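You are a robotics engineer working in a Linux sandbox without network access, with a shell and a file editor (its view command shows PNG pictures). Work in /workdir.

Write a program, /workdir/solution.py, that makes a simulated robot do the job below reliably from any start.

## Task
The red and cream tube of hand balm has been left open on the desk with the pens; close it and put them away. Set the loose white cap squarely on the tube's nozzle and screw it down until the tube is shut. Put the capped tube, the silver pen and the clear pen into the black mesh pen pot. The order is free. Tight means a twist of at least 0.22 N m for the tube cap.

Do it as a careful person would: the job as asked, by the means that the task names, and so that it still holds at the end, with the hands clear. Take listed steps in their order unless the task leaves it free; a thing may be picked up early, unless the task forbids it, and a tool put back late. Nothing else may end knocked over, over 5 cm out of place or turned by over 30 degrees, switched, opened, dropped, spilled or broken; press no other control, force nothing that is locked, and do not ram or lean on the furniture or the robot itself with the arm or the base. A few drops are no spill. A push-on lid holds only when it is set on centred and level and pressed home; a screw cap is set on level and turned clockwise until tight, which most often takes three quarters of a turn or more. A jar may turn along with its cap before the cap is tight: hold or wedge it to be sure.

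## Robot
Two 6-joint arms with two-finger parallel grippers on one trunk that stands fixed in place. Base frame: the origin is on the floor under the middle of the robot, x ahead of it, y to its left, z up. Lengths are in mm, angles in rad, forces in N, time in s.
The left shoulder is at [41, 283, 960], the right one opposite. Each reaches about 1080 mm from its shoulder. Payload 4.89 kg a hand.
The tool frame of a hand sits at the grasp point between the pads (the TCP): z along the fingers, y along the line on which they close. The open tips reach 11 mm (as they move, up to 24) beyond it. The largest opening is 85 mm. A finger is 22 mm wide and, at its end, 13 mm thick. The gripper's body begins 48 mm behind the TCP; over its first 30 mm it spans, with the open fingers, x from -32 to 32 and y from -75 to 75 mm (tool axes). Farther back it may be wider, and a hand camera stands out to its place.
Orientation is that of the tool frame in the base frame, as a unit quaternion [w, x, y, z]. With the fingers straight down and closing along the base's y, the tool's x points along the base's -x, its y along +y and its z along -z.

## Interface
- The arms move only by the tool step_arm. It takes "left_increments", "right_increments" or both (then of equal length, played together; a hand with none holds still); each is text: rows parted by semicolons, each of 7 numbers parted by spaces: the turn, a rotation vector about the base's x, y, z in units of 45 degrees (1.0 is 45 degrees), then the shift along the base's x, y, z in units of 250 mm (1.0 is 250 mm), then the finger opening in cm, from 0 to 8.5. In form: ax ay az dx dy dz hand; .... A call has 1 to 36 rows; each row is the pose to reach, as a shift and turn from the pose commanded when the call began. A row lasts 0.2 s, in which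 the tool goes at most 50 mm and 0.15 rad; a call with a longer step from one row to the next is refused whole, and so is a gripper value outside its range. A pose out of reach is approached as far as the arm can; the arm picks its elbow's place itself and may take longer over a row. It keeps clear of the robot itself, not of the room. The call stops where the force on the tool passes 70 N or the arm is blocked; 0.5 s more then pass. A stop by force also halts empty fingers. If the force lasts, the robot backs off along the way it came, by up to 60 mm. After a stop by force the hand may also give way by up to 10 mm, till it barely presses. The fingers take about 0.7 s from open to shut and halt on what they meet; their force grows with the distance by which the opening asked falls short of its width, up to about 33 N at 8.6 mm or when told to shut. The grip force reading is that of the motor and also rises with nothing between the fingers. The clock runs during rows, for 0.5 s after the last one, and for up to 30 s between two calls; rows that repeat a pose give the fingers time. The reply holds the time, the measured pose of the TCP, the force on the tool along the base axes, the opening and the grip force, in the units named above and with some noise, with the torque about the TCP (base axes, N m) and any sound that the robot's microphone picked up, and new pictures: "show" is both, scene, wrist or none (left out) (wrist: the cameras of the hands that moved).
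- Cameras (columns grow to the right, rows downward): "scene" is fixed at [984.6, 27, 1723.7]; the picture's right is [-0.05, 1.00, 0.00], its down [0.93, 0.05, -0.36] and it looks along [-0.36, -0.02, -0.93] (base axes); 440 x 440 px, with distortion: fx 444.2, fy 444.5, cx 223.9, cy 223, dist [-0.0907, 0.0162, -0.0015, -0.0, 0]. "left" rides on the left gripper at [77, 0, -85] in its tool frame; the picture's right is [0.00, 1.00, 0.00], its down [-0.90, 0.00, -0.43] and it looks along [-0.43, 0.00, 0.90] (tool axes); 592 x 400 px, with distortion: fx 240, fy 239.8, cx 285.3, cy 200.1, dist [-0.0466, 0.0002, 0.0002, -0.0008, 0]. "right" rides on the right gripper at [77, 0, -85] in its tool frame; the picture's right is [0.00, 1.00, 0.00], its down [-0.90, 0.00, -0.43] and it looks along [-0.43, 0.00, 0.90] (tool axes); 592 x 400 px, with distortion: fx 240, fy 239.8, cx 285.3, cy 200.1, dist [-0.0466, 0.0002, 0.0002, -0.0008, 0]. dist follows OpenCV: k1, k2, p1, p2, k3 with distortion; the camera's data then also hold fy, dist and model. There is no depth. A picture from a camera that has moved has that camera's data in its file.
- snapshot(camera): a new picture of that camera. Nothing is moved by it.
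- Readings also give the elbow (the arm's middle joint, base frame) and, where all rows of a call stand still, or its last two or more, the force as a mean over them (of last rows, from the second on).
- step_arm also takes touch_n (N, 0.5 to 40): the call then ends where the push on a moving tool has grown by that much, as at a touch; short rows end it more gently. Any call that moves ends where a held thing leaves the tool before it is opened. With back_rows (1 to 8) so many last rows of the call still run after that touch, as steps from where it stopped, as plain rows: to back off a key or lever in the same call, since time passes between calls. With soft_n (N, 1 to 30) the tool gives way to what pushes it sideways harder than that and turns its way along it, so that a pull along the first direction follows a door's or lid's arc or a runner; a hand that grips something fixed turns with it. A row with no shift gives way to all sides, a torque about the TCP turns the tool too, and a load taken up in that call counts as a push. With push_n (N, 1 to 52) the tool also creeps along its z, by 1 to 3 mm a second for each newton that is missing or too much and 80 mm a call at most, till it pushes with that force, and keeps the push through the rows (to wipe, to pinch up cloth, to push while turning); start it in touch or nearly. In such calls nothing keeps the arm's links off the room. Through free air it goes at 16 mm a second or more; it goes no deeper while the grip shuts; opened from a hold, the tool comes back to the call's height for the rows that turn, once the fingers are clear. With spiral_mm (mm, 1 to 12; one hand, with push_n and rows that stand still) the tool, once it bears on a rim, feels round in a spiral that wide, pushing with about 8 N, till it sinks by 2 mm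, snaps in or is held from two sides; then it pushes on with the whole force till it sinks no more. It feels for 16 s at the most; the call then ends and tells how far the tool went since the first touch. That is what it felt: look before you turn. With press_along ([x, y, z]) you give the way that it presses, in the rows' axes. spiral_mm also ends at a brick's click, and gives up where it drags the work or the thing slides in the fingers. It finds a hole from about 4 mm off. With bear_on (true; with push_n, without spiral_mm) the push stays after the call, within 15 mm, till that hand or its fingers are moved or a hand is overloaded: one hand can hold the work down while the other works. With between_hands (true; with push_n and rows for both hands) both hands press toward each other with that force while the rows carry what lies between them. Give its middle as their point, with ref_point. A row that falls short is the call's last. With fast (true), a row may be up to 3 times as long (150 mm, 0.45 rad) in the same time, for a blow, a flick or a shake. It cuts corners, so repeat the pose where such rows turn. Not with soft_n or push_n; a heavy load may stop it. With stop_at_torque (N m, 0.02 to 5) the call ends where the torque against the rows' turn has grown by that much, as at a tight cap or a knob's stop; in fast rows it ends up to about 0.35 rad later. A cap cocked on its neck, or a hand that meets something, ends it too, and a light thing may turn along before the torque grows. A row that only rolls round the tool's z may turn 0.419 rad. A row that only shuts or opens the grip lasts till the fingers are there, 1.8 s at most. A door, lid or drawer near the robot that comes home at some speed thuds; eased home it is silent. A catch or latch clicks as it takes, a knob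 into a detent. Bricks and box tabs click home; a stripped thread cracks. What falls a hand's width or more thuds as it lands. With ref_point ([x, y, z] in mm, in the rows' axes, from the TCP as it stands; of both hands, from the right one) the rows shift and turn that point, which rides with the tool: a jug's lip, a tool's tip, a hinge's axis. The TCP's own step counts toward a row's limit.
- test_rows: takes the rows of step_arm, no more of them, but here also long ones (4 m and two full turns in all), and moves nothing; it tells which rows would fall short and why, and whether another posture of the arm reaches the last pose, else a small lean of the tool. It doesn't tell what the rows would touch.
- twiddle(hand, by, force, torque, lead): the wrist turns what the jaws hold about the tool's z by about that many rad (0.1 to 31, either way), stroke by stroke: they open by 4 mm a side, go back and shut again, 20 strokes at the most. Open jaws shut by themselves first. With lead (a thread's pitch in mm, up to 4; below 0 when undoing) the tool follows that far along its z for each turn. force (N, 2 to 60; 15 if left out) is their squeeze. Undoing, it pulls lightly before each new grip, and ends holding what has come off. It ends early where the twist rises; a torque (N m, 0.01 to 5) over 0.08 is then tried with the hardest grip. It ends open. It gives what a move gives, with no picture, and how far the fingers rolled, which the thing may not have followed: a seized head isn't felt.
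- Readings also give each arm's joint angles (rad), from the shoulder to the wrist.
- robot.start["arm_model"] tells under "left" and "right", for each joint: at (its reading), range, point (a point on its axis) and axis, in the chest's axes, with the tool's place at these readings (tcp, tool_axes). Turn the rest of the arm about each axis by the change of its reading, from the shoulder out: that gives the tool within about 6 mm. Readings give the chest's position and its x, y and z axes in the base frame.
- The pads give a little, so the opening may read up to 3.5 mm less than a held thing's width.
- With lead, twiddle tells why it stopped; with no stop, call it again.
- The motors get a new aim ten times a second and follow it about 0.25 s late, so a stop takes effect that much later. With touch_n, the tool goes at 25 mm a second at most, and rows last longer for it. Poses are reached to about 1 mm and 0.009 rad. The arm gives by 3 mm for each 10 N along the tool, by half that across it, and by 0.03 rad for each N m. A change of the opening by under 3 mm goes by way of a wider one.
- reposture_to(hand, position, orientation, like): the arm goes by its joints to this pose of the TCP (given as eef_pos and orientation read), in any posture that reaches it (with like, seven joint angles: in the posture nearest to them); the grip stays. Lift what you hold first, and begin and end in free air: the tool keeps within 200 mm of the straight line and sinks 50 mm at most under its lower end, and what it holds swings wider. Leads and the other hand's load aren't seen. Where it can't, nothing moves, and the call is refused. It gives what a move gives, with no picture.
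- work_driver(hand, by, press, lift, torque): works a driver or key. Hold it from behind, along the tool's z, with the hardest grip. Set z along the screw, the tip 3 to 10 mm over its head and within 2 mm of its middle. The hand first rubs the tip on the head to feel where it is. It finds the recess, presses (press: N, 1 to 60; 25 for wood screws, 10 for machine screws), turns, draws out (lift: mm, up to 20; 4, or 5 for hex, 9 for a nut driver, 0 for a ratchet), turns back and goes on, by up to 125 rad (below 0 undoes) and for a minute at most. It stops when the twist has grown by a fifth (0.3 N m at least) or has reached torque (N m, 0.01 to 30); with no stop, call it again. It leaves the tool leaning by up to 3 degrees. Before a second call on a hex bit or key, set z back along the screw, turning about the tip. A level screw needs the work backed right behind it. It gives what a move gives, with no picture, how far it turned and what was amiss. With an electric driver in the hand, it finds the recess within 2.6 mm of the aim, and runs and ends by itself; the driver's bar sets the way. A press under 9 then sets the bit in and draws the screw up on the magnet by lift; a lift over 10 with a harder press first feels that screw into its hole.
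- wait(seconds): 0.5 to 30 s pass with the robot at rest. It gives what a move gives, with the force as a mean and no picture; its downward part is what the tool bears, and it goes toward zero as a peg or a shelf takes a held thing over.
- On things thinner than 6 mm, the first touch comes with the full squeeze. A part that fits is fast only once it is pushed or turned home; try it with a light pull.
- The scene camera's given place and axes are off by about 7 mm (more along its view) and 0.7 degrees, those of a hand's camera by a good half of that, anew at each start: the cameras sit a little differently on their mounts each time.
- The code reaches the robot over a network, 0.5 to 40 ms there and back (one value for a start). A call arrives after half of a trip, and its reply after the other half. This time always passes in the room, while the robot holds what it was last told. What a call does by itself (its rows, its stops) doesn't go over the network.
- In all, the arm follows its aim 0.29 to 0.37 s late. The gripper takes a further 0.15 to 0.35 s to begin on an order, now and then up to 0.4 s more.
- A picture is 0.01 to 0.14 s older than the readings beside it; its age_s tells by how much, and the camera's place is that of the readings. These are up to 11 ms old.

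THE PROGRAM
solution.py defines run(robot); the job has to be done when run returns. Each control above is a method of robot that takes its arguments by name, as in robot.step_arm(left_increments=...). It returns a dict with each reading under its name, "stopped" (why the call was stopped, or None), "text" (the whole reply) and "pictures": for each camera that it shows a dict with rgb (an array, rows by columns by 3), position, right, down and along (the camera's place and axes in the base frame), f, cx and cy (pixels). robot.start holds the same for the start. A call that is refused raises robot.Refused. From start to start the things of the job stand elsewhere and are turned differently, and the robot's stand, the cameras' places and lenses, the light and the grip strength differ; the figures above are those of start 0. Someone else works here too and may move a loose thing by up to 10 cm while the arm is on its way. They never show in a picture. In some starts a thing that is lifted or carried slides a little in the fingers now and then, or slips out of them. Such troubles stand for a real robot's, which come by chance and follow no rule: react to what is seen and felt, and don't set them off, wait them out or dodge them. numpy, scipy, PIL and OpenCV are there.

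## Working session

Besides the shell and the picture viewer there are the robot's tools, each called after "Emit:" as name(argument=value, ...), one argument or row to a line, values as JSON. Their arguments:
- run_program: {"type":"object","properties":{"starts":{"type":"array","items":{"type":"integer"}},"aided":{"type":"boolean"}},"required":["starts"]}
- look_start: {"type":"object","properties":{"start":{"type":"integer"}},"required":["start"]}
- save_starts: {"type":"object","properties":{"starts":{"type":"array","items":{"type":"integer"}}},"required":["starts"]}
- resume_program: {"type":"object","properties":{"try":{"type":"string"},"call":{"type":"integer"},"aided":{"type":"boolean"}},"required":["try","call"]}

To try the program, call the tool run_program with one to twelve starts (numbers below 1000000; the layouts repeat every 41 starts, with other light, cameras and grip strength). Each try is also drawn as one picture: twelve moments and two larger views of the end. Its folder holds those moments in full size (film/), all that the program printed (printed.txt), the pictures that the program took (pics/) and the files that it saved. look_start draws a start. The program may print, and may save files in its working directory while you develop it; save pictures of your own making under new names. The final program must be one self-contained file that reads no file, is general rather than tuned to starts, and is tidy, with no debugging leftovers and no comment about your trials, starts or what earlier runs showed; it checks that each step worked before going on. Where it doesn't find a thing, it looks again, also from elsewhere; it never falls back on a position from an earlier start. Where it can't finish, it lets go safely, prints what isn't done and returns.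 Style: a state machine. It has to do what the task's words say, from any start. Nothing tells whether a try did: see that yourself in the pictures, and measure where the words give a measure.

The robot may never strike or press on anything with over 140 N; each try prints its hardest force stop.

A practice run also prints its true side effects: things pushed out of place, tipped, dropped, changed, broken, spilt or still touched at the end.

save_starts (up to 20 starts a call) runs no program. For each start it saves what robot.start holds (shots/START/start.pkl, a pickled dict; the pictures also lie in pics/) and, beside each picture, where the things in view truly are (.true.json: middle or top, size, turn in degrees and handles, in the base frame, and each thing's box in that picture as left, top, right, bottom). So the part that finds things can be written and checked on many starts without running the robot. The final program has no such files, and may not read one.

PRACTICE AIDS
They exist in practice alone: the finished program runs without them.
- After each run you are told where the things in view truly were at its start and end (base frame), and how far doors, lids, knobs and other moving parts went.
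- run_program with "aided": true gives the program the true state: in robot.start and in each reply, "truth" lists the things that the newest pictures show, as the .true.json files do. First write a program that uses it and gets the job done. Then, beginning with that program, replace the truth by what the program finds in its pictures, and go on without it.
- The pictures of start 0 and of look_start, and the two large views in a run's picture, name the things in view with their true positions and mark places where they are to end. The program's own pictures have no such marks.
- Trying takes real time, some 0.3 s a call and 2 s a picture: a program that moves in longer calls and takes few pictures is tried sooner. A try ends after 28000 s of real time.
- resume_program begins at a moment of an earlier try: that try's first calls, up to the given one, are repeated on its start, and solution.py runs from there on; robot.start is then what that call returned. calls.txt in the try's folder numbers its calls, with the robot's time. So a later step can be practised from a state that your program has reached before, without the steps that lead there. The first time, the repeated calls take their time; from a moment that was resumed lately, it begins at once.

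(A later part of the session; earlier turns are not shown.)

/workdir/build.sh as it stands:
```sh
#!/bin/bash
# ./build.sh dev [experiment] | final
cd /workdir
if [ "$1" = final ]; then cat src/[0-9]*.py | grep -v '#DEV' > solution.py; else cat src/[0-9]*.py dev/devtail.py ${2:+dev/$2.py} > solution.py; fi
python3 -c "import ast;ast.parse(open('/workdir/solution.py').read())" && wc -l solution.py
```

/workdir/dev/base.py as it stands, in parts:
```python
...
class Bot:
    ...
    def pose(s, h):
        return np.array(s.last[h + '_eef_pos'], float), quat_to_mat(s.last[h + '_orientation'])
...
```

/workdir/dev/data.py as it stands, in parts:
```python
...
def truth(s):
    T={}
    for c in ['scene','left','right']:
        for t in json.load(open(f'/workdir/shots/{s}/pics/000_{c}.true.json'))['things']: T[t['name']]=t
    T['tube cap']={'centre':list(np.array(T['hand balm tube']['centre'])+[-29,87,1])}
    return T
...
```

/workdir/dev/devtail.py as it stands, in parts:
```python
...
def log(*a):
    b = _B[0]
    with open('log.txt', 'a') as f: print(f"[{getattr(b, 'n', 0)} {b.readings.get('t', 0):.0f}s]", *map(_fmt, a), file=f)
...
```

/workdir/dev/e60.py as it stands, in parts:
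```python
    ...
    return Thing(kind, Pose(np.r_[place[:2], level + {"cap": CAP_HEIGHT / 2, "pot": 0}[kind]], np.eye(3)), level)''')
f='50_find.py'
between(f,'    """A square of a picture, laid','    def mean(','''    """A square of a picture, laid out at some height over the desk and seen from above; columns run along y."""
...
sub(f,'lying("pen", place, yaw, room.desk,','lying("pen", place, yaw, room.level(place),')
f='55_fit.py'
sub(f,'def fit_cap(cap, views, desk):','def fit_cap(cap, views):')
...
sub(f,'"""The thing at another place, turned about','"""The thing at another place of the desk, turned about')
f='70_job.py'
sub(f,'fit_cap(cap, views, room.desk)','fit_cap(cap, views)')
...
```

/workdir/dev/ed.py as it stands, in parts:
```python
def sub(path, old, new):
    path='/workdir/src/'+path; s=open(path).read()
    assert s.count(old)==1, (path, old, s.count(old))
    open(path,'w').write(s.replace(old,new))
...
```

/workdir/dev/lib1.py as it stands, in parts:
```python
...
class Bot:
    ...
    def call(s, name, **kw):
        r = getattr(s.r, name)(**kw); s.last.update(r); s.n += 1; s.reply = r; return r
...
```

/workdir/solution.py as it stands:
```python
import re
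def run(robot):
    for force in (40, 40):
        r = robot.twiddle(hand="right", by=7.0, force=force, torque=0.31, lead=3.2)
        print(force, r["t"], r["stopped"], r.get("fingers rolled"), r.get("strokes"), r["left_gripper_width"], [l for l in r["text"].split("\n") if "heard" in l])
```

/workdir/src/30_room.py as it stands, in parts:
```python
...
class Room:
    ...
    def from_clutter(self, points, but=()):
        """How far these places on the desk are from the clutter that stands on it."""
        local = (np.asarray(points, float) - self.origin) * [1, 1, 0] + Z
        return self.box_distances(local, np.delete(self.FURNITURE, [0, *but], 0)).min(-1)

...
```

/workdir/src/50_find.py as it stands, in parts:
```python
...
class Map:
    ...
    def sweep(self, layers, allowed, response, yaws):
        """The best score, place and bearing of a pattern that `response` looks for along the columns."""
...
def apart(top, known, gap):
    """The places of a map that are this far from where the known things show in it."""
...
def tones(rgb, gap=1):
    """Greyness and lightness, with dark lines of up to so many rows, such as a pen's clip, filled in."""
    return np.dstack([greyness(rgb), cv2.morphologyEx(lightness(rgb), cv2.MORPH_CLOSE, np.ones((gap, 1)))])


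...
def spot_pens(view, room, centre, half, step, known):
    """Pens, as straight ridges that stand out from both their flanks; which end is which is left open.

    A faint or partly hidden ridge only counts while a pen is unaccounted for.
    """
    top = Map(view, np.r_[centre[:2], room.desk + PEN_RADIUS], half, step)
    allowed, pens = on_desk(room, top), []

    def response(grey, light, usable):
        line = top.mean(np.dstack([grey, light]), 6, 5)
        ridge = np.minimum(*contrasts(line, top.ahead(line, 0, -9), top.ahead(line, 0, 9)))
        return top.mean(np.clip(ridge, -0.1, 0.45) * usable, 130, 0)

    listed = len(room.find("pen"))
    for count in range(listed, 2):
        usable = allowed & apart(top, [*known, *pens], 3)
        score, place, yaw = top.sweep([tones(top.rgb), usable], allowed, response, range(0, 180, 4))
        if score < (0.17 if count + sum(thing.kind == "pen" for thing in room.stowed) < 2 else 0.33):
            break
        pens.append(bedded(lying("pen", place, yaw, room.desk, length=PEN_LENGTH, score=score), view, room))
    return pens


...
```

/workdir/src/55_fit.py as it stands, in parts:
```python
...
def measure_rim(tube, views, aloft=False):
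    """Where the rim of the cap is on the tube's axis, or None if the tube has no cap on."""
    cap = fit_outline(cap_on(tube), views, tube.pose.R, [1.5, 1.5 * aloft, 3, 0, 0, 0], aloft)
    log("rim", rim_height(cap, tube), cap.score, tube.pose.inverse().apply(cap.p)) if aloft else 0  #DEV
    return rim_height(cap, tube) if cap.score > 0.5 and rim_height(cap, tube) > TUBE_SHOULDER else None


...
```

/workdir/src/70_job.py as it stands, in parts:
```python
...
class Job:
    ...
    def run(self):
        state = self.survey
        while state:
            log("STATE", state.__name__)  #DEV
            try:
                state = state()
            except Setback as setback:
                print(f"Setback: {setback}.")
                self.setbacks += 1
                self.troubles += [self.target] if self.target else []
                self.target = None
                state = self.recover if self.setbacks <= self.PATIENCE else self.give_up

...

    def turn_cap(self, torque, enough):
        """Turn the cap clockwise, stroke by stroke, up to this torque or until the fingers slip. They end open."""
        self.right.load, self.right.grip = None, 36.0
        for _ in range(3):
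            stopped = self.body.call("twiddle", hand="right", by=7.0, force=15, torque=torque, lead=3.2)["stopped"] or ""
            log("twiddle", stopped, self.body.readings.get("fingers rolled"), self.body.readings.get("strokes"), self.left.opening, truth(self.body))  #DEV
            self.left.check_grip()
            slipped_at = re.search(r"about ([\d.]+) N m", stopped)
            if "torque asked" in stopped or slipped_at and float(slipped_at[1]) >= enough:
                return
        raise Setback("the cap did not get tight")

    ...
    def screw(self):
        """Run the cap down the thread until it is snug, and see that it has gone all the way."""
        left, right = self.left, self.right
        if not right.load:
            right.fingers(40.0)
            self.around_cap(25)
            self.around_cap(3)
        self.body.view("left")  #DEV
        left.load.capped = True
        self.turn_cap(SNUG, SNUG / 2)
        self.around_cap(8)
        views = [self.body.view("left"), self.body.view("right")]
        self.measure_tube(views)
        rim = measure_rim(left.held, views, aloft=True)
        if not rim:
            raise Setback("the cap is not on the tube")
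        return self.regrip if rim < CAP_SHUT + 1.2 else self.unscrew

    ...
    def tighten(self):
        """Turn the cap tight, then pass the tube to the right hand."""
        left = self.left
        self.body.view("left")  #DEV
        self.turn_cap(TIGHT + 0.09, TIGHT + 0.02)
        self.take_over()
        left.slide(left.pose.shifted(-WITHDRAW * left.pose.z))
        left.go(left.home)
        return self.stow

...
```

```bash
cd /workdir; cat src/60_plan.py; cat dev/devtail.py; cat dev/ed.py
```

```text
# ---------------------------------------------------------------------------------------------------- planning

TUBE_PITCH = 6.0            # the held tube leans away from the palm, which keeps the hand's camera off the cap
TUBE_GRIP = 16.0            # where the tube is gripped, along its axis
FLAT_GRIP = (0.0, 0.0, 8.0)     # the tube's middle in the left hand's axes, when it is held by its flat sides
WITHDRAW = 46.0             # how far the left hand has to draw back to be clear of the tube
SIDE_LOOK = 95.0            # where on that axis the right fingertips are while their camera looks at the tube
POT_PLAY = 38.0             # the pot is never left farther than this from where it stood
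OPENING = {"pen": 26.0, "cap": 44.0, "tube": 50.0, "pot": 24.0}
WIDTH = {"pen": (5.0, 14.0), "cap": (12.0, 28.0), "tube": (22.0, 36.0), "flat": (8.0, 22.0)}


def both_ways(*values):
    return [sign * value for value in values for sign in (1, -1) if value or sign > 0]


def rotated(items, by):
    return items and items[by % len(items):] + items[:by % len(items)]


def tilted(yaw, degrees):
    """Straight down, swung by this angle toward a bearing."""
    return heading(yaw) * np.sin(np.radians(degrees)) - Z * np.cos(np.radians(degrees))


def grasp(arm, thing, point, yaw, tilt, side=1, opening=None):
    """The stance whose fingertips rest on the desk beside a point, pointing toward a bearing by the tilt.

    With side 1 the camera is ahead of the fingers, with -1 behind. Its load is the thing as it will be held.
    """
    opening = opening or OPENING[thing.kind]
    axes = frame(tilted(yaw, tilt), side * heading(yaw))
    tips = np.r_[point[:2], point[2] + 11 * abs(np.sin(np.radians(tilt)))]
    pose = Pose(tips - tip_reach(opening) * axes[:, 2], axes)
    return Stance(arm, pose, opening, thing.moved(pose.inverse() @ thing.pose))


class Planner:
    """Finds grasps and places that the arms can reach without touching anything else."""

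    def __init__(self, body):
        self.body, self.room, self.left, self.right = body, body.room, body.left, body.right

    def free_arms(self):
        return [arm for arm in (self.left, self.right) if not arm.load]

    def beside(self, arm):
        """Where the other arm will be: at home, unless it holds something."""
        return arm.other.stance() if arm.other.load else arm.other.stance(arm.other.home)

    def approachable(self, stance, thing, beside=None):
        """Whether the empty hand can come down to this stance from above."""
        if any(stance.arm.joints(stance.pose.shifted(up * Z)) is None for up in (0, HOVER)):
            return False
        empty, beside = replace(stance, load=None), (beside or self.beside(stance.arm)).balls()
        return all(empty.shifted(up * Z).gap([thing], beside) > need for up, need in ((6, 4.5), (22, 6), (HOVER, 8)))

    def has_way(self, stance):
        """Whether the empty hand can travel from home to the place over this stance."""
        arm = stance.arm
        return arm.route(arm.stance(arm.home, stance.opening), stance.pose.shifted(HOVER * Z), beside=self.beside(arm))

    def lookouts(self, point, distance, targets=(), way=-Z):
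        """Stances from which a free hand's camera looks at a point, about this way, and sees the targets."""
        options, tilts = [], (0, 15, 30, 42)
        for arm, tilt, swing, roll in itertools.product(self.free_arms(), tilts, both_ways(0, 25), both_ways(0, 70, 150)):
            yaw = bearing(point - arm.shoulder) + swing
            axes = frame(tilted(yaw, tilt), -heading(yaw)) @ turn(Z, roll)
            sight = axes @ unit([-0.17, 0, 1])
            eye = point - distance * sight
            cost = angle_between(sight, way) + 0.05 * abs(roll) + 0.03 * np.linalg.norm(eye - arm.pose.p)
            options.append((cost, arm.stance(Pose(eye - axes @ CAMERA, axes)), eye))
        for _, stance, eye in sorted(options, key=lambda option: option[0]):
            if all(self.room.pot_distance(np.linspace(eye, target, 30)).min() > 5 for target in targets) \
                    and stance.gap(beside=self.beside(stance.arm).balls()) > 20:
                yield stance

    # ------------------------------------------------------------------------------------------ capping

    def tube_grasp(self, tube):
        return grasp(self.left, tube, tube.under(TUBE_GRIP), bearing(tube.axis), TUBE_SLOPE + TUBE_PITCH)

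    def tube_in_reach(self, tube):
        stance = self.tube_grasp(tube)
        return self.approachable(stance, tube) and self.has_way(stance)

    @staticmethod
    def over_nozzle(tube, palm, height, sideways=False):
        """The right hand on the tube's axis, with its fingertips at this place on it.

        Its camera is opposite the left palm, or else looks at the tube from the robot's side.
        """
        axes = frame(-tube.axis, cross(palm.z, Z) if sideways else palm.z)
        return Pose(tube.at(height + tip_reach(2 * CAP_RADIUS)), axes)

    @staticmethod
    def flat_gripped(tube, palm):
        """The tube as it sits in the left hand after a quarter turn."""
        return tube.moved(Pose(palm.apply(FLAT_GRIP), frame(tube.axis, palm.z)))

    def stations(self, load):
        """Stances of the left hand that hold the tube up for the right one, the lowest and most upright first."""
        room, options = self.room, []
        for inside, y, z, yaw, pitch in itertools.product(range(60, 190, 20), range(-150, 251, 50), (85, 105, 135),
                                                          range(-125, -69, 9), (0, 5, 10, 15, 20, 25)):
            place = np.array([room.origin[0] + inside, y, room.desk + z])
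            cost = pitch + 0.2 * z + ((180 - inside) / 18) ** 2 + 0.15 * max(0, 190 - flat_distance(place, room.pot.p))
            options.append((cost + 0.02 * abs(y - 80), place, yaw, pitch))
        used = set()
        for _, place, yaw, pitch in sorted(options, key=lambda option: option[0]):
            stance = self.left.stance(Pose(place, frame(tilted(yaw, 90 - pitch), Z)), 30.0, load)
            if tuple(place[:2]) in used or self.left.joints(stance.pose) is None:
                continue
            tube = load.moved(stance.pose @ load.pose)
            flat = self.flat_gripped(tube, stance.pose)
            over = [self.right.stance(self.over_nozzle(held, stance.pose, height, sideways), 36.0)
                    for held, height, sideways in ((tube, CAP_SHUT, False), (tube, CAP_SHUT, True),
                                                   (flat, CAP_SHUT + 5, False), (tube, SIDE_LOOK + 15, True))]
            q, withdrawn = self.left.joints(stance.pose), replace(stance.shifted(-WITHDRAW * stance.pose.z), load=None)
            if q[2] > 0.35 and q[4] > 0.25 and all(self.right.joints(s.pose, limits=False)[2] > 0.42 for s in over) \
                    and all(s.gap() > 15 for s in over + [stance]) and withdrawn.gap() > 12:
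                used.add(tuple(place[:2]))
                yield stance, over[-1].pose

    def cap_grasps(self, cap):
        """The right hand's grasps of the standing cap from straight above."""
        grasps = [grasp(self.right, cap, cap.under(), yaw, 0) for yaw in (-120, -150, -90, 180, -60, 150, -30)]
        return [g for g in grasps if self.approachable(g, cap, self.left.stance(self.left.home))]

    def waits(self, load):
        """Stances in which the left hand can wait with the tube low over the desk."""
        for x, y, yaw in itertools.product(range(70, 320, 40), range(100, 420, 50), (-90, -50)):
            tube = lying("tube", self.room.origin + [x, y, 0], yaw, self.room.desk + HOVER)
            stance = self.left.stance(tube.pose @ load.pose.inverse(), 30.0, load)
            if self.room.from_clutter(tube.p) > 35 and stance.gap() > 15:
                yield stance

    def capping(self, cap, load):
        """Where the left hand waits with the tube, how the right one takes the cap, and where they meet; or None."""
        grasps = self.cap_grasps(cap)
        waits = [wait for wait in self.waits(load) if any(self.approachable(g, cap, wait) for g in grasps)]
        stations = list(itertools.islice(self.stations(load), 8)) if grasps else []
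        for ceiling, (station, over) in itertools.product((20, 300), stations):
            waits.sort(key=lambda wait: flat_distance(wait.pose.p, station.pose.p + 170 * Y)
                       - 4 * min(self.room.from_clutter(wait.held.p), 70))
            for wait, g in itertools.product([station] + waits[:12], grasps):
                lifted = replace(g.shifted(HOVER * Z), opening=2 * CAP_RADIUS)
                way = self.approachable(g, cap, wait) and self.right.route(lifted, over, [cap], wait)
                if way and max(pose.p[2] for pose in way) < over.p[2] + ceiling \
                        and self.left.route(wait, station.pose, [cap], replace(lifted, pose=over)):
                    return wait, g, station, over
        return None

    # ------------------------------------------------------------------------------------------ stowing

    def in_pot(self, thing, azimuth, lean, roll):
        """The thing standing in the pot and leaning on its rim toward this bearing."""
        axis = -tilted(azimuth + 180, lean)
        foot, at_rim = (TUBE_TAIL, 20.0) if thing.kind == "tube" else (-thing.length / 2, 28.0)
        offset = at_rim - (POT_HEIGHT - POT_FLOOR) * np.tan(np.radians(lean))
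        place = self.room.pot.p + offset * heading(azimuth) + POT_FLOOR * Z - foot * axis
        return thing.moved(Pose(place, frame(axis, heading(azimuth + 90)) @ turn(Z, roll)))

    def stowing(self, arm, load, avoid=()):
        """The stance in which to let the load go in the pot, and the height above it from which to lower it."""
        room, beside, now, options = self.room, self.beside(arm).balls(), arm.joints(arm.pose, limits=False), []
        taken = np.vstack([thing.balls() for thing in room.stowed] + [np.array([[0, 0, 0, 0]])])
        leans, rolls = ((12, 18, 24), (0, 180, 30, 150, -30, -150)) if load.kind == "tube" else ((11,), range(0, 360, 20))
        for azimuth, lean in itertools.product(range(-180, 180, 20), leans):
            balls = self.in_pot(load, azimuth, lean, 0).balls()
            space = min((cdist(balls[:, :3], taken[:, :3]) - balls[:, 3:] - taken[:, 3]).min(), 14)
            cost = lean - 3 * space + sum(30 * (angle_between(heading(azimuth), way) < 45) for way in avoid)
            cost += 0.4 * max(0, 70 - room.from_edge(room.pot.p + 130 * heading(azimuth)))     # where it would topple
            for roll in rolls:
                pose = self.in_pot(load, azimuth, lean, roll).pose @ load.pose.inverse()
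                q = arm.joints(pose)
                if q is not None and q[4] > 0.4:
                    strain = 18 * abs(np.sin(np.radians(roll))) * (load.kind == "tube") + 4 * np.abs(q - now).max()
                    options.append((cost + strain + 0.15 * angle_between(pose.z, -Z) + 30 * max(0, 0.6 - q[2]), pose))
        for _, pose in sorted(options, key=lambda option: option[0])[:150]:
            entry = POT_HEIGHT + 14
            if arm.stance(pose.shifted(entry * Z), 24.0, load).gap(room.stowed, beside) < 6:
                continue
            for up in (2, 5, 9, 13):
                stance = arm.stance(pose.shifted(up * Z), WIDTH[load.kind][1] + 8)
                if stance.gap(beside=beside) > 3:
                    if all(stance.shifted(h * Z).gap(beside=beside) > 10 for h in (12, 35, 70)):
                        return stance, entry - up
                    break
        return None

    def pen_lookouts(self, pen):
        return self.lookouts(pen.p, 230, pen.at([-85, 0, 85]))

    def pen_in_view(self, pen):
        return any(self.pen_lookouts(pen))

    def pen_in_reach(self, pen):
        return self.pen_in_view(pen) and self.pen_grasp(pen)

    def pen_grasp(self, pen):
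        """A grasp near the button, tilted toward the tip, from which the pen can go into the pot tip first."""
        arms = sorted((self.left, self.right), key=lambda arm: flat_distance(arm.shoulder, pen.p))
        for tilt, arm, side in itertools.product((26, 34, 18, 42), arms, (1, -1)):
            stance = grasp(arm, pen, pen.under(pen.length / 2 - 34), bearing(-pen.axis), tilt, side)
            if self.approachable(stance, pen) and self.stowing(arm, stance.load) and self.has_way(stance):
                return stance
        return None

    # ------------------------------------------------------------------------------------------ moving things

    def loose_grasps(self, thing):
        """Any grasps that serve to shift a thing on the desk, the plainest first."""
        tilts, options = both_ways(0, 12, 22, 31, 40, 48, 56), []
        if thing.kind == "pen":
            skews, places = both_ways(0, 12, 25, 38, 50, 60), both_ways(0, 20, 38, 55)
        elif thing.kind == "tube":
            skews, places = both_ways(0, 15), (TUBE_GRIP, TUBE_GRIP + 14, TUBE_GRIP - 14)
        else:
            skews, places = (0, 90, *both_ways(22, 68)) if thing.lies else range(-90, 90, 15), both_ways(0, 5)
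        for skew, along, tilt, arm, side, tight in itertools.product(skews, places, tilts, self.free_arms(), (1, -1), (0, 1)):
            swing = thing.lies * (skew - 90 * round(skew / 90) * (thing.kind == "cap"))
            cost = abs(tilt) + 2.5 * abs(swing) + 0.02 * flat_distance(arm.shoulder, thing.p) + 2 * side + 45 * tight
            cost += abs(along - places[0]) * (0.5 if thing.kind == "pen" else 3)
            options.append((cost, arm, skew, swing, along, tilt, side, OPENING[thing.kind] - 10 * tight))
        for _, arm, skew, swing, along, tilt, side, opening in sorted(options, key=lambda option: option[0]):
            yaw = bearing(thing.axis) + skew
            point = thing.under() + along * heading(yaw) if thing.kind == "cap" else thing.under(along)
            held = thing.moved(Pose(point, turn(Z, swing)) @ thing.pose.shifted(-point))    # the fingers line it up
            opening += 22 * abs(np.tan(np.radians(swing))) + 2 * PEN_RADIUS * (1 / np.cos(np.radians(swing)) - 1)
            stance = grasp(arm, held, point, yaw, tilt, side, opening)
            if self.approachable(stance, thing) and (not swing or self.lies_free(held, thing, 0)):
                yield stance

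    def righting_grasps(self, cap):
        """Slanted grasps of a tumbled cap. Put down with the opposite slant, it is a quarter turn nearer upright."""
        yaws = [bearing(-cap.axis)] if cap.lies else range(-180, 180, 30)
        for (tilt, side), arm, yaw in itertools.product(((35, -1), (55, 1), (28, -1), (62, 1)), self.free_arms(), yaws):
            beyond = (CAP_HEIGHT / 2 if cap.lies else CAP_RADIUS) - 0.5 - 11 * np.cos(np.radians(tilt))
            held = cap.moved(Pose(cap.p, frame(cap.axis, heading(yaw - 90))))
            stance = grasp(arm, held, cap.under() + beyond * heading(yaw), yaw, tilt, side)
            if self.approachable(stance, cap):
                yield stance

    @staticmethod
    def righted(cap):
        """The cap as it rests after a quarter turn about its x axis."""
        height = cap.level + (CAP_HEIGHT / 2 if cap.lies else CAP_RADIUS)
        return cap.moved(Pose(np.r_[cap.p[:2], height], cap.pose.R @ turn(X, -90)))

    def cap_in_reach(self, cap):
        return any(self.cap_grasps(cap) if cap.upright else self.righting_grasps(cap))

    def lies_free(self, moved, thing, gap):
        balls = moved.balls()
        others = np.vstack([t.balls() for t in self.room.things if t is not thing] + [np.zeros((1, 4))])
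        return min((self.room.from_clutter(balls[:, :3]) - balls[:, 3]).min(),
                   (self.room.from_edge(balls) - 25).min(), (self.room.pot_distance(balls[:, :3]) - balls[:, 3]).min(),
                   (cdist(balls[:, :2], others[:, :2]) - balls[:, 3:] - others[:, 3]).min()) > gap

    def shifting(self, thing, wanted, attempt=0, righting=False):
        """A grasp of the thing, and a stance in which to set it down so that wanted(thing) holds; or None.

        Later attempts begin with other grasps.
        """
        room, verdicts = self.room, {}
        places = [room.origin + [x, y, 0] for x in range(50, 300, 25) for y in range(-200, 330, 25)]
        spins = range(-165, 181, 15) if thing.lies or righting else range(-90, 91, 45)
        grasps = list(itertools.islice(self.righting_grasps(thing) if righting else self.loose_grasps(thing), 16))
        for stance in filter(self.has_way, rotated(grasps, 3 * max(attempt - 1, 0))):
            arm, held = stance.arm, self.righted(stance.held) if righting else stance.held
            facing = 15 * round(bearing(held.pose.R[:, 0]) / 15)
            options = [(flat_distance(place, held.p) + 0.8 * abs(spin) + 0.8 * max(0, 110 - room.from_edge(place)),
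                        index, (facing + spin) % 360) for index, place in enumerate(places) for spin in spins]
            for _, index, yaw in sorted(options):
                laid, key = self.relaid(held, places[index], yaw), (index, yaw * held.lies)
                down = replace(stance, pose=laid.pose @ stance.load.pose.inverse())
                q = arm.joints(down.pose)
                if q is None or q[2] < 0.4 or not verdicts.get(key, True) or not self.approachable(down, thing):
                    continue
                verdicts[key] = verdicts.get(key) or self.suits(laid, thing, wanted)
                start = replace(stance.shifted(HOVER * Z), opening=WIDTH[thing.kind][1])
                if verdicts[key] and arm.route(start, down.pose.shifted(HOVER * Z), [thing], self.beside(arm)):
                    return stance, down
        return None

    def blockers(self, thing):
        """The things without which this one could be grasped, each with a test of whether it is out of the way."""
        for other in [other for other in self.room.things if other is not thing]:
            if cdist(other.balls()[:, :2], thing.balls()[:, :2]).min() < 70:
                with self.room.supposing(other, None):
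                    stance = next(self.loose_grasps(thing), None)
                if stance:
                    yield other, lambda _, stance=stance: self.approachable(stance, thing)

    def nudging(self, home, distances, things, attempt=0, away=None):
        """A pinch of the pot's rim, and a shift of the pot that leaves these things in reach; or None.

        The pot is to end at one of these distances from its home, at the first if possible, and farther from `away`.
        """
        room, pot, pinches = self.room, self.room.pot, []
        for tilt, side, arm, yaw, across in itertools.product((0, 15, 30), (1, -1), (self.left, self.right),
                                                              range(0, 360, 20), (90, -90)):
            rim = pot.at(POT_HEIGHT - 22) + (POT_RADIUS - 1) * heading(yaw + across)
            pinches += filter(lambda pinch: self.approachable(pinch, pot), [grasp(arm, pot, rim, yaw, tilt, side)])
        loose = np.vstack([thing.balls() for thing in room.things] + [np.zeros((1, 4))])
        rings = [circle(home, np.eye(3), distance, 16) for distance in distances]
        for place in itertools.chain(*(sorted(ring, key=lambda p: flat_distance(p, pot.p)) for ring in rings)):
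            way, moved = np.linspace(pot.p, place, 9), standing("pot", place, room.desk)
            gaps = np.minimum.reduce([(cdist(way[:, :2], loose[:, :2]) - loose[:, 3]).min(1),
                                      room.from_clutter(way), room.from_edge(way)]) - POT_RADIUS
            if gaps.min() < min(gaps[0], 8) or gaps[-1] < 8 \
                    or away and flat_distance(place, away.p) < flat_distance(pot.p, away.p) + 8:
                continue
            with room.supposing(pot, moved):
                fit = [pinch for pinch in pinches if self.approachable(pinch.shifted(place - pot.p), moved)]
                if not fit or not all(any(itertools.islice(self.loose_grasps(thing), 5, 6)) for thing in things):
                    continue
            for pinch in filter(self.has_way, rotated(fit, 7 * attempt)):
                return pinch, place - pot.p
        return None

    def laying(self, arm):
        """A stance in which the hand can put its load down on a free part of the desk, or None."""
        room, held, resting = self.room, arm.held, arm.load.moved(arm.rest @ arm.load.pose)
        places = [room.origin + [x, y, 0] for x in range(70, 300, 30) for y in range(-200, 330, 30)]
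        options = []
        for place, yaw in itertools.product(places, range(-180, 180, 30)):
            pose = self.relaid(resting, place, yaw).pose @ arm.load.pose.inverse()
            cost = flat_distance(place, held.p) + 40 * turned(pose.R, arm.pose.R) + 1.5 * max(0, 130 - room.from_edge(place))
            options.append((cost, place, yaw, pose))
        for _, place, yaw, pose in sorted(options, key=lambda option: option[0]):
            stance = arm.stance(pose, OPENING[held.kind], arm.load)
            if self.lies_free(self.relaid(resting, place, yaw), None, 30) \
                    and self.approachable(stance, None, arm.other.stance()) \
                    and arm.route(arm.stance(), pose.shifted(HOVER * Z)):
                return stance
        return None

    @staticmethod
    def relaid(thing, place, yaw):
        """The thing at another place of the desk, turned about the vertical until its x axis has this bearing."""
        spin = turn(Z, yaw - bearing(thing.pose.R[:, 0]))
        return replace(thing, pose=Pose(place + (thing.p[2] - thing.level) * Z, spin @ thing.pose.R), level=place[2])

    def suits(self, laid, thing, wanted):
        """Whether the thing, laid like this, would lie free and be as wanted, even if it came to rest a little off."""
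        if not self.lies_free(laid, thing, 22):
            return False
        for x, y, spin in ((0, 0, 0), (5, 5, 4), (5, -5, -4), (-6, 0, 0)):
            moved = laid.moved(Pose(laid.p + [x, y, 0], turn(Z, spin) @ laid.pose.R))
            with self.room.supposing(thing, moved):
                if not wanted(moved):
                    return False
        return True




# ------------------------------------------------------------------ development hooks
import pickle
np.set_printoptions(suppress=True, precision=1, linewidth=200)
_B = [None]
def _fmt(a):
    if isinstance(a, Thing): return f"<{a.kind} {np.round(a.p, 1)} ax {bearing(a.axis):.0f}/{angle_between(a.axis, Z):.0f} s {a.score:.2f}{f' L{a.length:.0f}' if a.length else ''}>"
    if isinstance(a, Pose): return f"({np.round(a.p, 1)} z {bearing(a.z):.0f}/{angle_between(a.z, -Z):.0f} x {bearing(a.R[:, 0]):.0f})"
    if isinstance(a, float): return f"{a:.2f}"
    return str(a)
def log(*a):
    b = _B[0]
    with open('log.txt', 'a') as f: print(f"[{getattr(b, 'n', 0)} {b.readings.get('t', 0):.0f}s]", *map(_fmt, a), file=f)
def truth(body):
    T = {t['name']: t for t in body.readings.get('truth') or []}
    return ' '.join(f"{k}:{T[k]['centre']}t{T[k].get('tilt')}" for k in ('hand balm tube', 'tube cap') if k in T)
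_init, _call, _view = Body.__init__, Body.call, Body.view
def _init2(self, robot):
    _init(self, robot); self.n = 0; _B[0] = self
def _call2(self, control, **kw):
    self.n += 1
    r = _call(self, control, **kw); self.reply = r
    extra = [l for l in r.get('text', '').split('\n') if l.startswith(('sound', 'heard')) or 'sound' in l]
    if extra or (r.get('stopped') and 'touch_n' not in kw): log('  call', control, r.get('stopped'), extra)
    if 'left the tool' in (r.get('stopped') or ''):
        for a in (self.left, self.right):
            if a.load and a.name in r['stopped']: log('SLIP', a.held, f'seam {bearing(a.held.pose.R[:, 0]):.0f} edge {self.room.from_edge(a.held.p):.0f} high {a.held.p[2] - self.room.desk:.0f}')
    return r
def _view2(self, camera):
    v = _view(self, camera)
    st = dict(room=None if self.room is None else (self.room.origin, self.room.pot and vars(self.room.pot), [vars(t) for t in self.room.things], [vars(t) for t in self.room.stowed]), left=self.left.load and vars(self.left.load), right=self.right.load and vars(self.right.load))
    def plain(x):
        if isinstance(x, Pose): return ('Pose', x.p, x.R)
        if isinstance(x, dict): return {k: plain(v) for k, v in x.items()}
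        if isinstance(x, (list, tuple)): return [plain(v) for v in x]
        return x
    pickle.dump(dict(pic=self.reply['pictures'][camera], cam=camera, mount=self.mounts[camera], read={k: v for k, v in self.readings.items() if k != 'pictures'}, truth=self.reply.get('truth'), state=plain(st)), open(f'snap_{self.n:03d}_{camera}.pkl', 'wb'))
    return v
Body.__init__, Body.call, Body.view = _init2, _call2, _view2
_print = print
def print(*a, **k):
    if 'file' not in k: log('PRINT', *a)
    if 'file' not in k and 'fell short' in a[0]: log('TEXT', _B[0].reply['text'][:700].replace('\n', ' | '))
    _print(*a, **k)
_run = run
def run(robot):
    try: _run(robot)
    except SystemExit: pass
def sub(path, old, new):
    path='/workdir/src/'+path; s=open(path).read()
    assert s.count(old)==1, (path, old, s.count(old))
    open(path,'w').write(s.replace(old,new))
def between(path, a, b, new):
    """replace from the start of a up to (not including) b"""
    path='/workdir/src/'+path; s=open(path).read()
    assert s.count(a)==1, (path, a, s.count(a))
    i=s.index(a); j=s.index(b,i+len(a)) if b else len(s)
    open(path,'w').write(s[:i]+new+s[j:])
```

```bash
cd /workdir; cp -r src src_bak_1745; cd dev; python3 - <<'E'
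from ed import *
sub('55_fit.py', "tube.pose.R, [1.5, 1.5 * aloft, 3, 0, 0, 0], aloft)", "tube.pose.R, [1.5, 0, 3, 0, 0, 0], aloft)")
sub('70_job.py', """        rim = measure_rim(left.held, views, aloft=True)
""", """        rim = measure_rim(left.held, views[:1], aloft=True)
""")
sub('70_job.py', "return self.regrip if rim < CAP_SHUT + 1.2 else self.unscrew", "return self.regrip if rim < (CAP_SHUT + CAP_SET_ON) / 2 else self.unscrew")
sub('70_job.py', "def turn_cap(self, torque, enough):", "def turn_cap(self, squeeze, torque, enough):")
sub('70_job.py', "by=7.0, force=15, torque=torque", "by=7.0, force=squeeze, torque=torque")
sub('70_job.py', "self.turn_cap(SNUG, SNUG / 2)", "self.turn_cap(squeeze=15, torque=SNUG, enough=SNUG / 2)")
sub('70_job.py', "self.turn_cap(TIGHT + 0.09, TIGHT + 0.02)", "self.turn_cap(squeeze=40, torque=TIGHT + 0.09, enough=TIGHT + 0.02)")
sub('50_find.py', """    for count in range(listed, 2):
        usable = allowed & apart(top, [*known, *pens], 3)
        score, place, yaw = top.sweep([tones(top.rgb), usable], allowed, response, range(0, 180, 4))
        if score < (0.17 if count + sum(thing.kind == "pen" for thing in room.stowed) < 2 else 0.33):
""", """    for count in range(listed, 2):
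        missed = count + sum(thing.kind == "pen" for thing in room.stowed) < 2
        usable = allowed & apart(top, [*known, *pens], 3) & (missed or room.from_clutter(top.points) > 8)
        score, place, yaw = top.sweep([tones(top.rgb), usable], allowed, response, range(0, 180, 4))
        if score < (0.17 if missed else 0.33):
""")
sub('50_find.py', "A faint or partly hidden ridge only counts while a pen is unaccounted for.", "A faint or partly hidden ridge, or one on the clutter, only counts while a pen is unaccounted for.")
sub('70_job.py', "            except Setback as setback:\n                print", "            except (Setback, ValueError, cv2.error) as setback:     # the last two come of a useless picture\n                print")
E
cd ..; ./build.sh dev; ls dev; cat dev/exp2.py; ls runs | tail -30
```

```text
2216 solution.py
base.py
cal.pkl
cam.py
data.py
devtail.py
e1.py
e2.py
e3.py
e4.py
e5.py
e6.py
e60.py
e61.py
e62.py
e63.py
e7.py
e8.py
ed.py
exp1.py
exp2.py
exp3.py
fake.py
lg.sh
lib1.py
load.py
mont.py
rep.py
slips.py
t1.py
t10.py
t11.py
t12.py
t13.py
t14.py
t15.py
t16.py
t17.py
t18.py
t19.py
t2.py
t20.py
t21.py
t22.py
t23.py
t24.py
t25.py
t26.py
t27.py
t28.py
t29.py
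t3.py
t30.py
t31.py
t32.py
t33.py
t34.py
t35.py
t36.py
t37.py
t38.py
t39.py
t4.py
t40.py
t41.py
t42.py
t5.py
t50.py
t51.py
t52.py
t53.py
t54.py
t55.py
t56.py
t57.py
t58.py
t59.py
t6.py
t60.py
t61.py
t7.py
t8.py
t9.py
# forced drops, to practise the recovery
_play = Arm.play
_rng = np.random.default_rng(int(DROP_SEED := 1))
_drops = {}
def _play2(self, poses, **o):
    kind = self.load and self.load.kind + '+' * self.load.capped + self.name[0]
    if kind and not o and len(poses) > 9 and kind in ('capr', 'tube+r', 'penr', 'penl') and self.other.opening != 50 and _drops.get(kind, 0) < 2 \
            and max(p.p[2] for p in poses) > self.body.room.desk + 120 and np.linalg.norm(poses[-1].p - self.pose.p) > 60:
        _drops[kind] = _drops.get(kind, 0) + 1
        k = int(np.random.default_rng(int(self.pose.p.sum() * 10)).integers(len(poses) // 3, len(poses) - 2))
        stopped = _play(self, poses[:k] + poses[k - 1:k] * 2)
        if stopped: return stopped
        room = self.body.room
        log('SLIP forced', self.held, f'seam {bearing(self.held.pose.R[:, 0]):.0f} edge {room.from_edge(self.held.p):.0f} high {self.held.p[2] - room.desk:.0f}')
        self.grip = 50.0; _play(self, [self.pose] * 3); self.grip = 0.0; _play(self, [self.pose] * 3)
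        return 'forced drop'
    return _play(self, poses, **o)
Arm.play = _play2
017_start9
018_start0
018_start1
018_start27
018_start50
019_start2
019_start3
019_start66
019_start8
020_start2
020_start21
020_start22
020_start25
021_start0
021_start1
021_start16
021_start27
022_start2
023_start41
023_start42
023_start57
024_start0
025_start57
026_start10
026_start11
026_start12
026_start14
026_start5
026_start6
027_start6
```

```bash
cd /workdir/dev; cat lg.sh; grep -n -E "STATE|twiddle|rim|set " ../runs/026_start6/log.txt | cut -c1-260 | head -50; cat > exp4.py <<'E'
# the first running-down is cut short, to practise the unscrewing
_turn_cap = Job.turn_cap
_cut = []
def _turn_cap2(self, squeeze, torque, enough):
    if not _cut:
        _cut.append(1)
        self.right.load, self.right.grip = None, 36.0
        r = self.body.call("twiddle", hand="right", by=1.5, force=squeeze, torque=torque, lead=3.2)
        log('cut short', r['stopped'], truth(self.body))
        return
    return _turn_cap(self, squeeze, torque, enough)
Job.turn_cap = _turn_cap2
E
cd ..; ./build.sh dev exp4
```

```text
#!/bin/bash
# lg.sh run from to : compact log
awk -v a=${2:-0} -v b=${3:-9999} '{n=substr($1,2)+0; if(n>=a&&n<=b)print}' /workdir/runs/$1/log.txt | grep -v 'STATE' | sed 's/hand balm //g; s/  */ /g; s/\[ /[/g; s/\.0\b//g' | cut -c1-${4:-200}
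1:[0 0s] STATE survey
3:[28 55s] STATE look
5:[29 55s] STATE choose
6:[29 55s] STATE inspect_cap
8:[31 66s] STATE shift
13:[48 95s] STATE look
15:[50 100s] STATE choose
16:[50 100s] STATE inspect_cap
18:[52 106s] STATE reach_tube
19:[52 106s] STATE take_tube
23:[65 126s] STATE take_cap
28:[79 150s] STATE meet
30:[84 160s] STATE set_cap
33:[91 171s] set True 49.98 hand balm tube:[838.0, 86.0, 819.0]t16 tube cap:[835.0, 71.0, 874.0]t16 [-1.0, -0.6, 0.4]
34:[91 171s] STATE screw
35:[93 198s]   call twiddle the twist at the wrist rose to the torque asked for []
36:[93 198s] twiddle the twist at the wrist rose to the torque asked for 5.71 4 27.80 hand balm tube:[838.0, 87.0, 819.0]t15 tube cap:[835.0, 73.0, 871.0]t15
38:[98 204s] rim 45.58 0.89 [-0.1  0.1 53.1]
39:[98 204s] STATE regrip
42:[104 218s] STATE tighten
43:[106 261s] twiddle  7.00 6 14.80 hand balm tube:[840.0, 93.0, 836.0]t14 tube cap:[838.0, 80.0, 888.0]t14
44:[107 290s]   call twiddle the twist at the wrist rose to the torque asked for []
45:[107 290s] twiddle the twist at the wrist rose to the torque asked for 2.83 4 14.80 hand balm tube:[840.0, 93.0, 837.0]t16 tube cap:[837.0, 79.0, 889.0]t16
47:[112 302s] STATE stow
51:[120 317s] STATE look
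53:[122 321s] STATE choose
54:[122 321s] STATE inspect_pen
56:[125 328s] STATE shift
61:[143 362s] STATE look
63:[146 369s] STATE choose
64:[146 369s] STATE inspect_pen
66:[149 376s] STATE take_pen
71:[163 400s] STATE stow
75:[172 417s] STATE look
77:[174 422s] STATE choose
78:[174 422s] STATE inspect_pen
80:[177 429s] STATE take_pen
85:[191 454s] STATE stow
89:[200 472s] STATE look
91:[203 478s] STATE choose
92:[203 478s] STATE search
94:[220 514s] STATE choose
95:[220 514s] STATE finish
2228 solution.py
```

Emit:
run_program(
  starts=[17,27],
  aided=true,
)

```text
start 17: the program ran to its end; ended at 1444 s after 573 calls; force stops 0; side effects: none; picture: runs/028_start17/film.png
truly, at the start (base frame, mm): hand balm tube middle [899.0, 93.0, 759.0], turned -1.0 degrees; pen pot middle [839.0, -203.0, 802.0], turned -36.0 degrees; silver pen middle [972.0, -116.0, 758.0], turned 69.0 degrees; clear pen middle [985.0, 60.0, 758.0], turned -133.0 degrees
truly, at the end (base frame, mm): pen pot middle [839.0, -203.0, 802.0], turned -35.0 degrees; silver pen middle [833.0, -179.0, 825.0], turned 102.0 degrees; clear pen middle [851.0, -228.0, 831.0], turned -66.0 degrees
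truly, parts that move: volume knob turns from 0 (shut) to 270 (open) degrees: 0 at the start, 0 to 0 on the way, 0 at the end; mic gain knob turns from 0 (shut) to 270 (open) degrees: 0 at the start, 0 to 0 on the way, 0 at the end; line gain knob turns from 0 (shut) to 270 (open) degrees: 0 at the start, 0 to 0 on the way, 0 at the end; monitor screen turns from 0 (shut) to 16 (open) degrees: -0 at the start, -0 to -0 on the way, -0 at the end; monitor dimmer button slides from 0 (shut) to 2 (open) mm: -0 at the start, -0 to -0 on the way, -0 at the end; monitor brighter button slides from 0 (shut) to 2 (open) mm: -0 at the start, -0 to -0 on the way, -0 at the end; bench side speaker power button slides from 0 (shut) to 2 (open) mm: -0 at the start, -0 to -0 on the way, -0 at the end; mouse click button slides from 0 (shut) to 1 (open) mm: -0 at the start, -0 to -0 on the way, -0 at the end
Setback: the left hand was stopped: stopped in row 7 (left hand): the held thing left the tool; the commanded pose is now the measured one.
Setback: the cap has stuck before the tube was shut.
Setback: the cap did not get tight.
Setback: the cap did not get tight.
Setback: the cap did not get tight.
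Setback: the right hand was stopped: stopped in row 7 (right hand): the held thing left the tool; the commanded pose is now the measured one.
Done: the shut tube and both pens are in the pot.

start 27: the program ran to its end; ended at 772 s after 346 calls; force stops 0; side effects: none; picture: runs/028_start27/film.png
truly, at the start (base frame, mm): hand balm tube middle [899.0, 93.0, 759.0], turned -1.0 degrees; pen pot middle [812.0, -113.0, 802.0], turned 12.0 degrees; silver pen middle [1028.0, -51.0, 758.0], turned -58.0 degrees; clear pen middle [987.0, 154.0, 758.0], turned 107.0 degrees; grey laptop lid middle [907.0, -450.0, 770.0], turned to -0.0 degrees (shut 0.0, open 105.0); grey laptop middle [908.0, -451.0, 759.0], turned -147.0 degrees
truly, at the end (base frame, mm): hand balm tube middle [829.0, -121.0, 799.0], turned 66.0 degrees; pen pot middle [816.0, -115.0, 802.0], turned 10.0 degrees; silver pen middle [829.0, -95.0, 829.0], turned -156.0 degrees; clear pen middle [824.0, -109.0, 821.0], turned 26.0 degrees
truly, parts that move: grey laptop lid turns from 0 (shut) to 105 (open) degrees: -0 at the start, -0 to -0 on the way, -0 at the end; volume knob turns from 0 (shut) to 270 (open) degrees: 0 at the start, 0 to 0 on the way, 0 at the end; mic gain knob turns from 0 (shut) to 270 (open) degrees: 0 at the start, 0 to 0 on the way, 0 at the end; line gain knob turns from 0 (shut) to 270 (open) degrees: 0 at the start, 0 to 0 on the way, 0 at the end; monitor screen turns from 0 (shut) to 16 (open) degrees: -0 at the start, -0 to -0 on the way, -0 at the end; mouse click button slides from 0 (shut) to 1 (open) mm: -0 at the start, -0 to -0 on the way, -0 at the end; clear pen button slides from 0 (shut) to 4 (open) mm: -0 at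 the start, -0 to -0 on the way, -0 at the end; monitor dimmer button slides from 0 (shut) to 2 (open) mm: -0 at the start, -0 to -0 on the way, -0 at the end
Setback: the cap has stuck before the tube was shut.
Done: the shut tube and both pens are in the pot.
```

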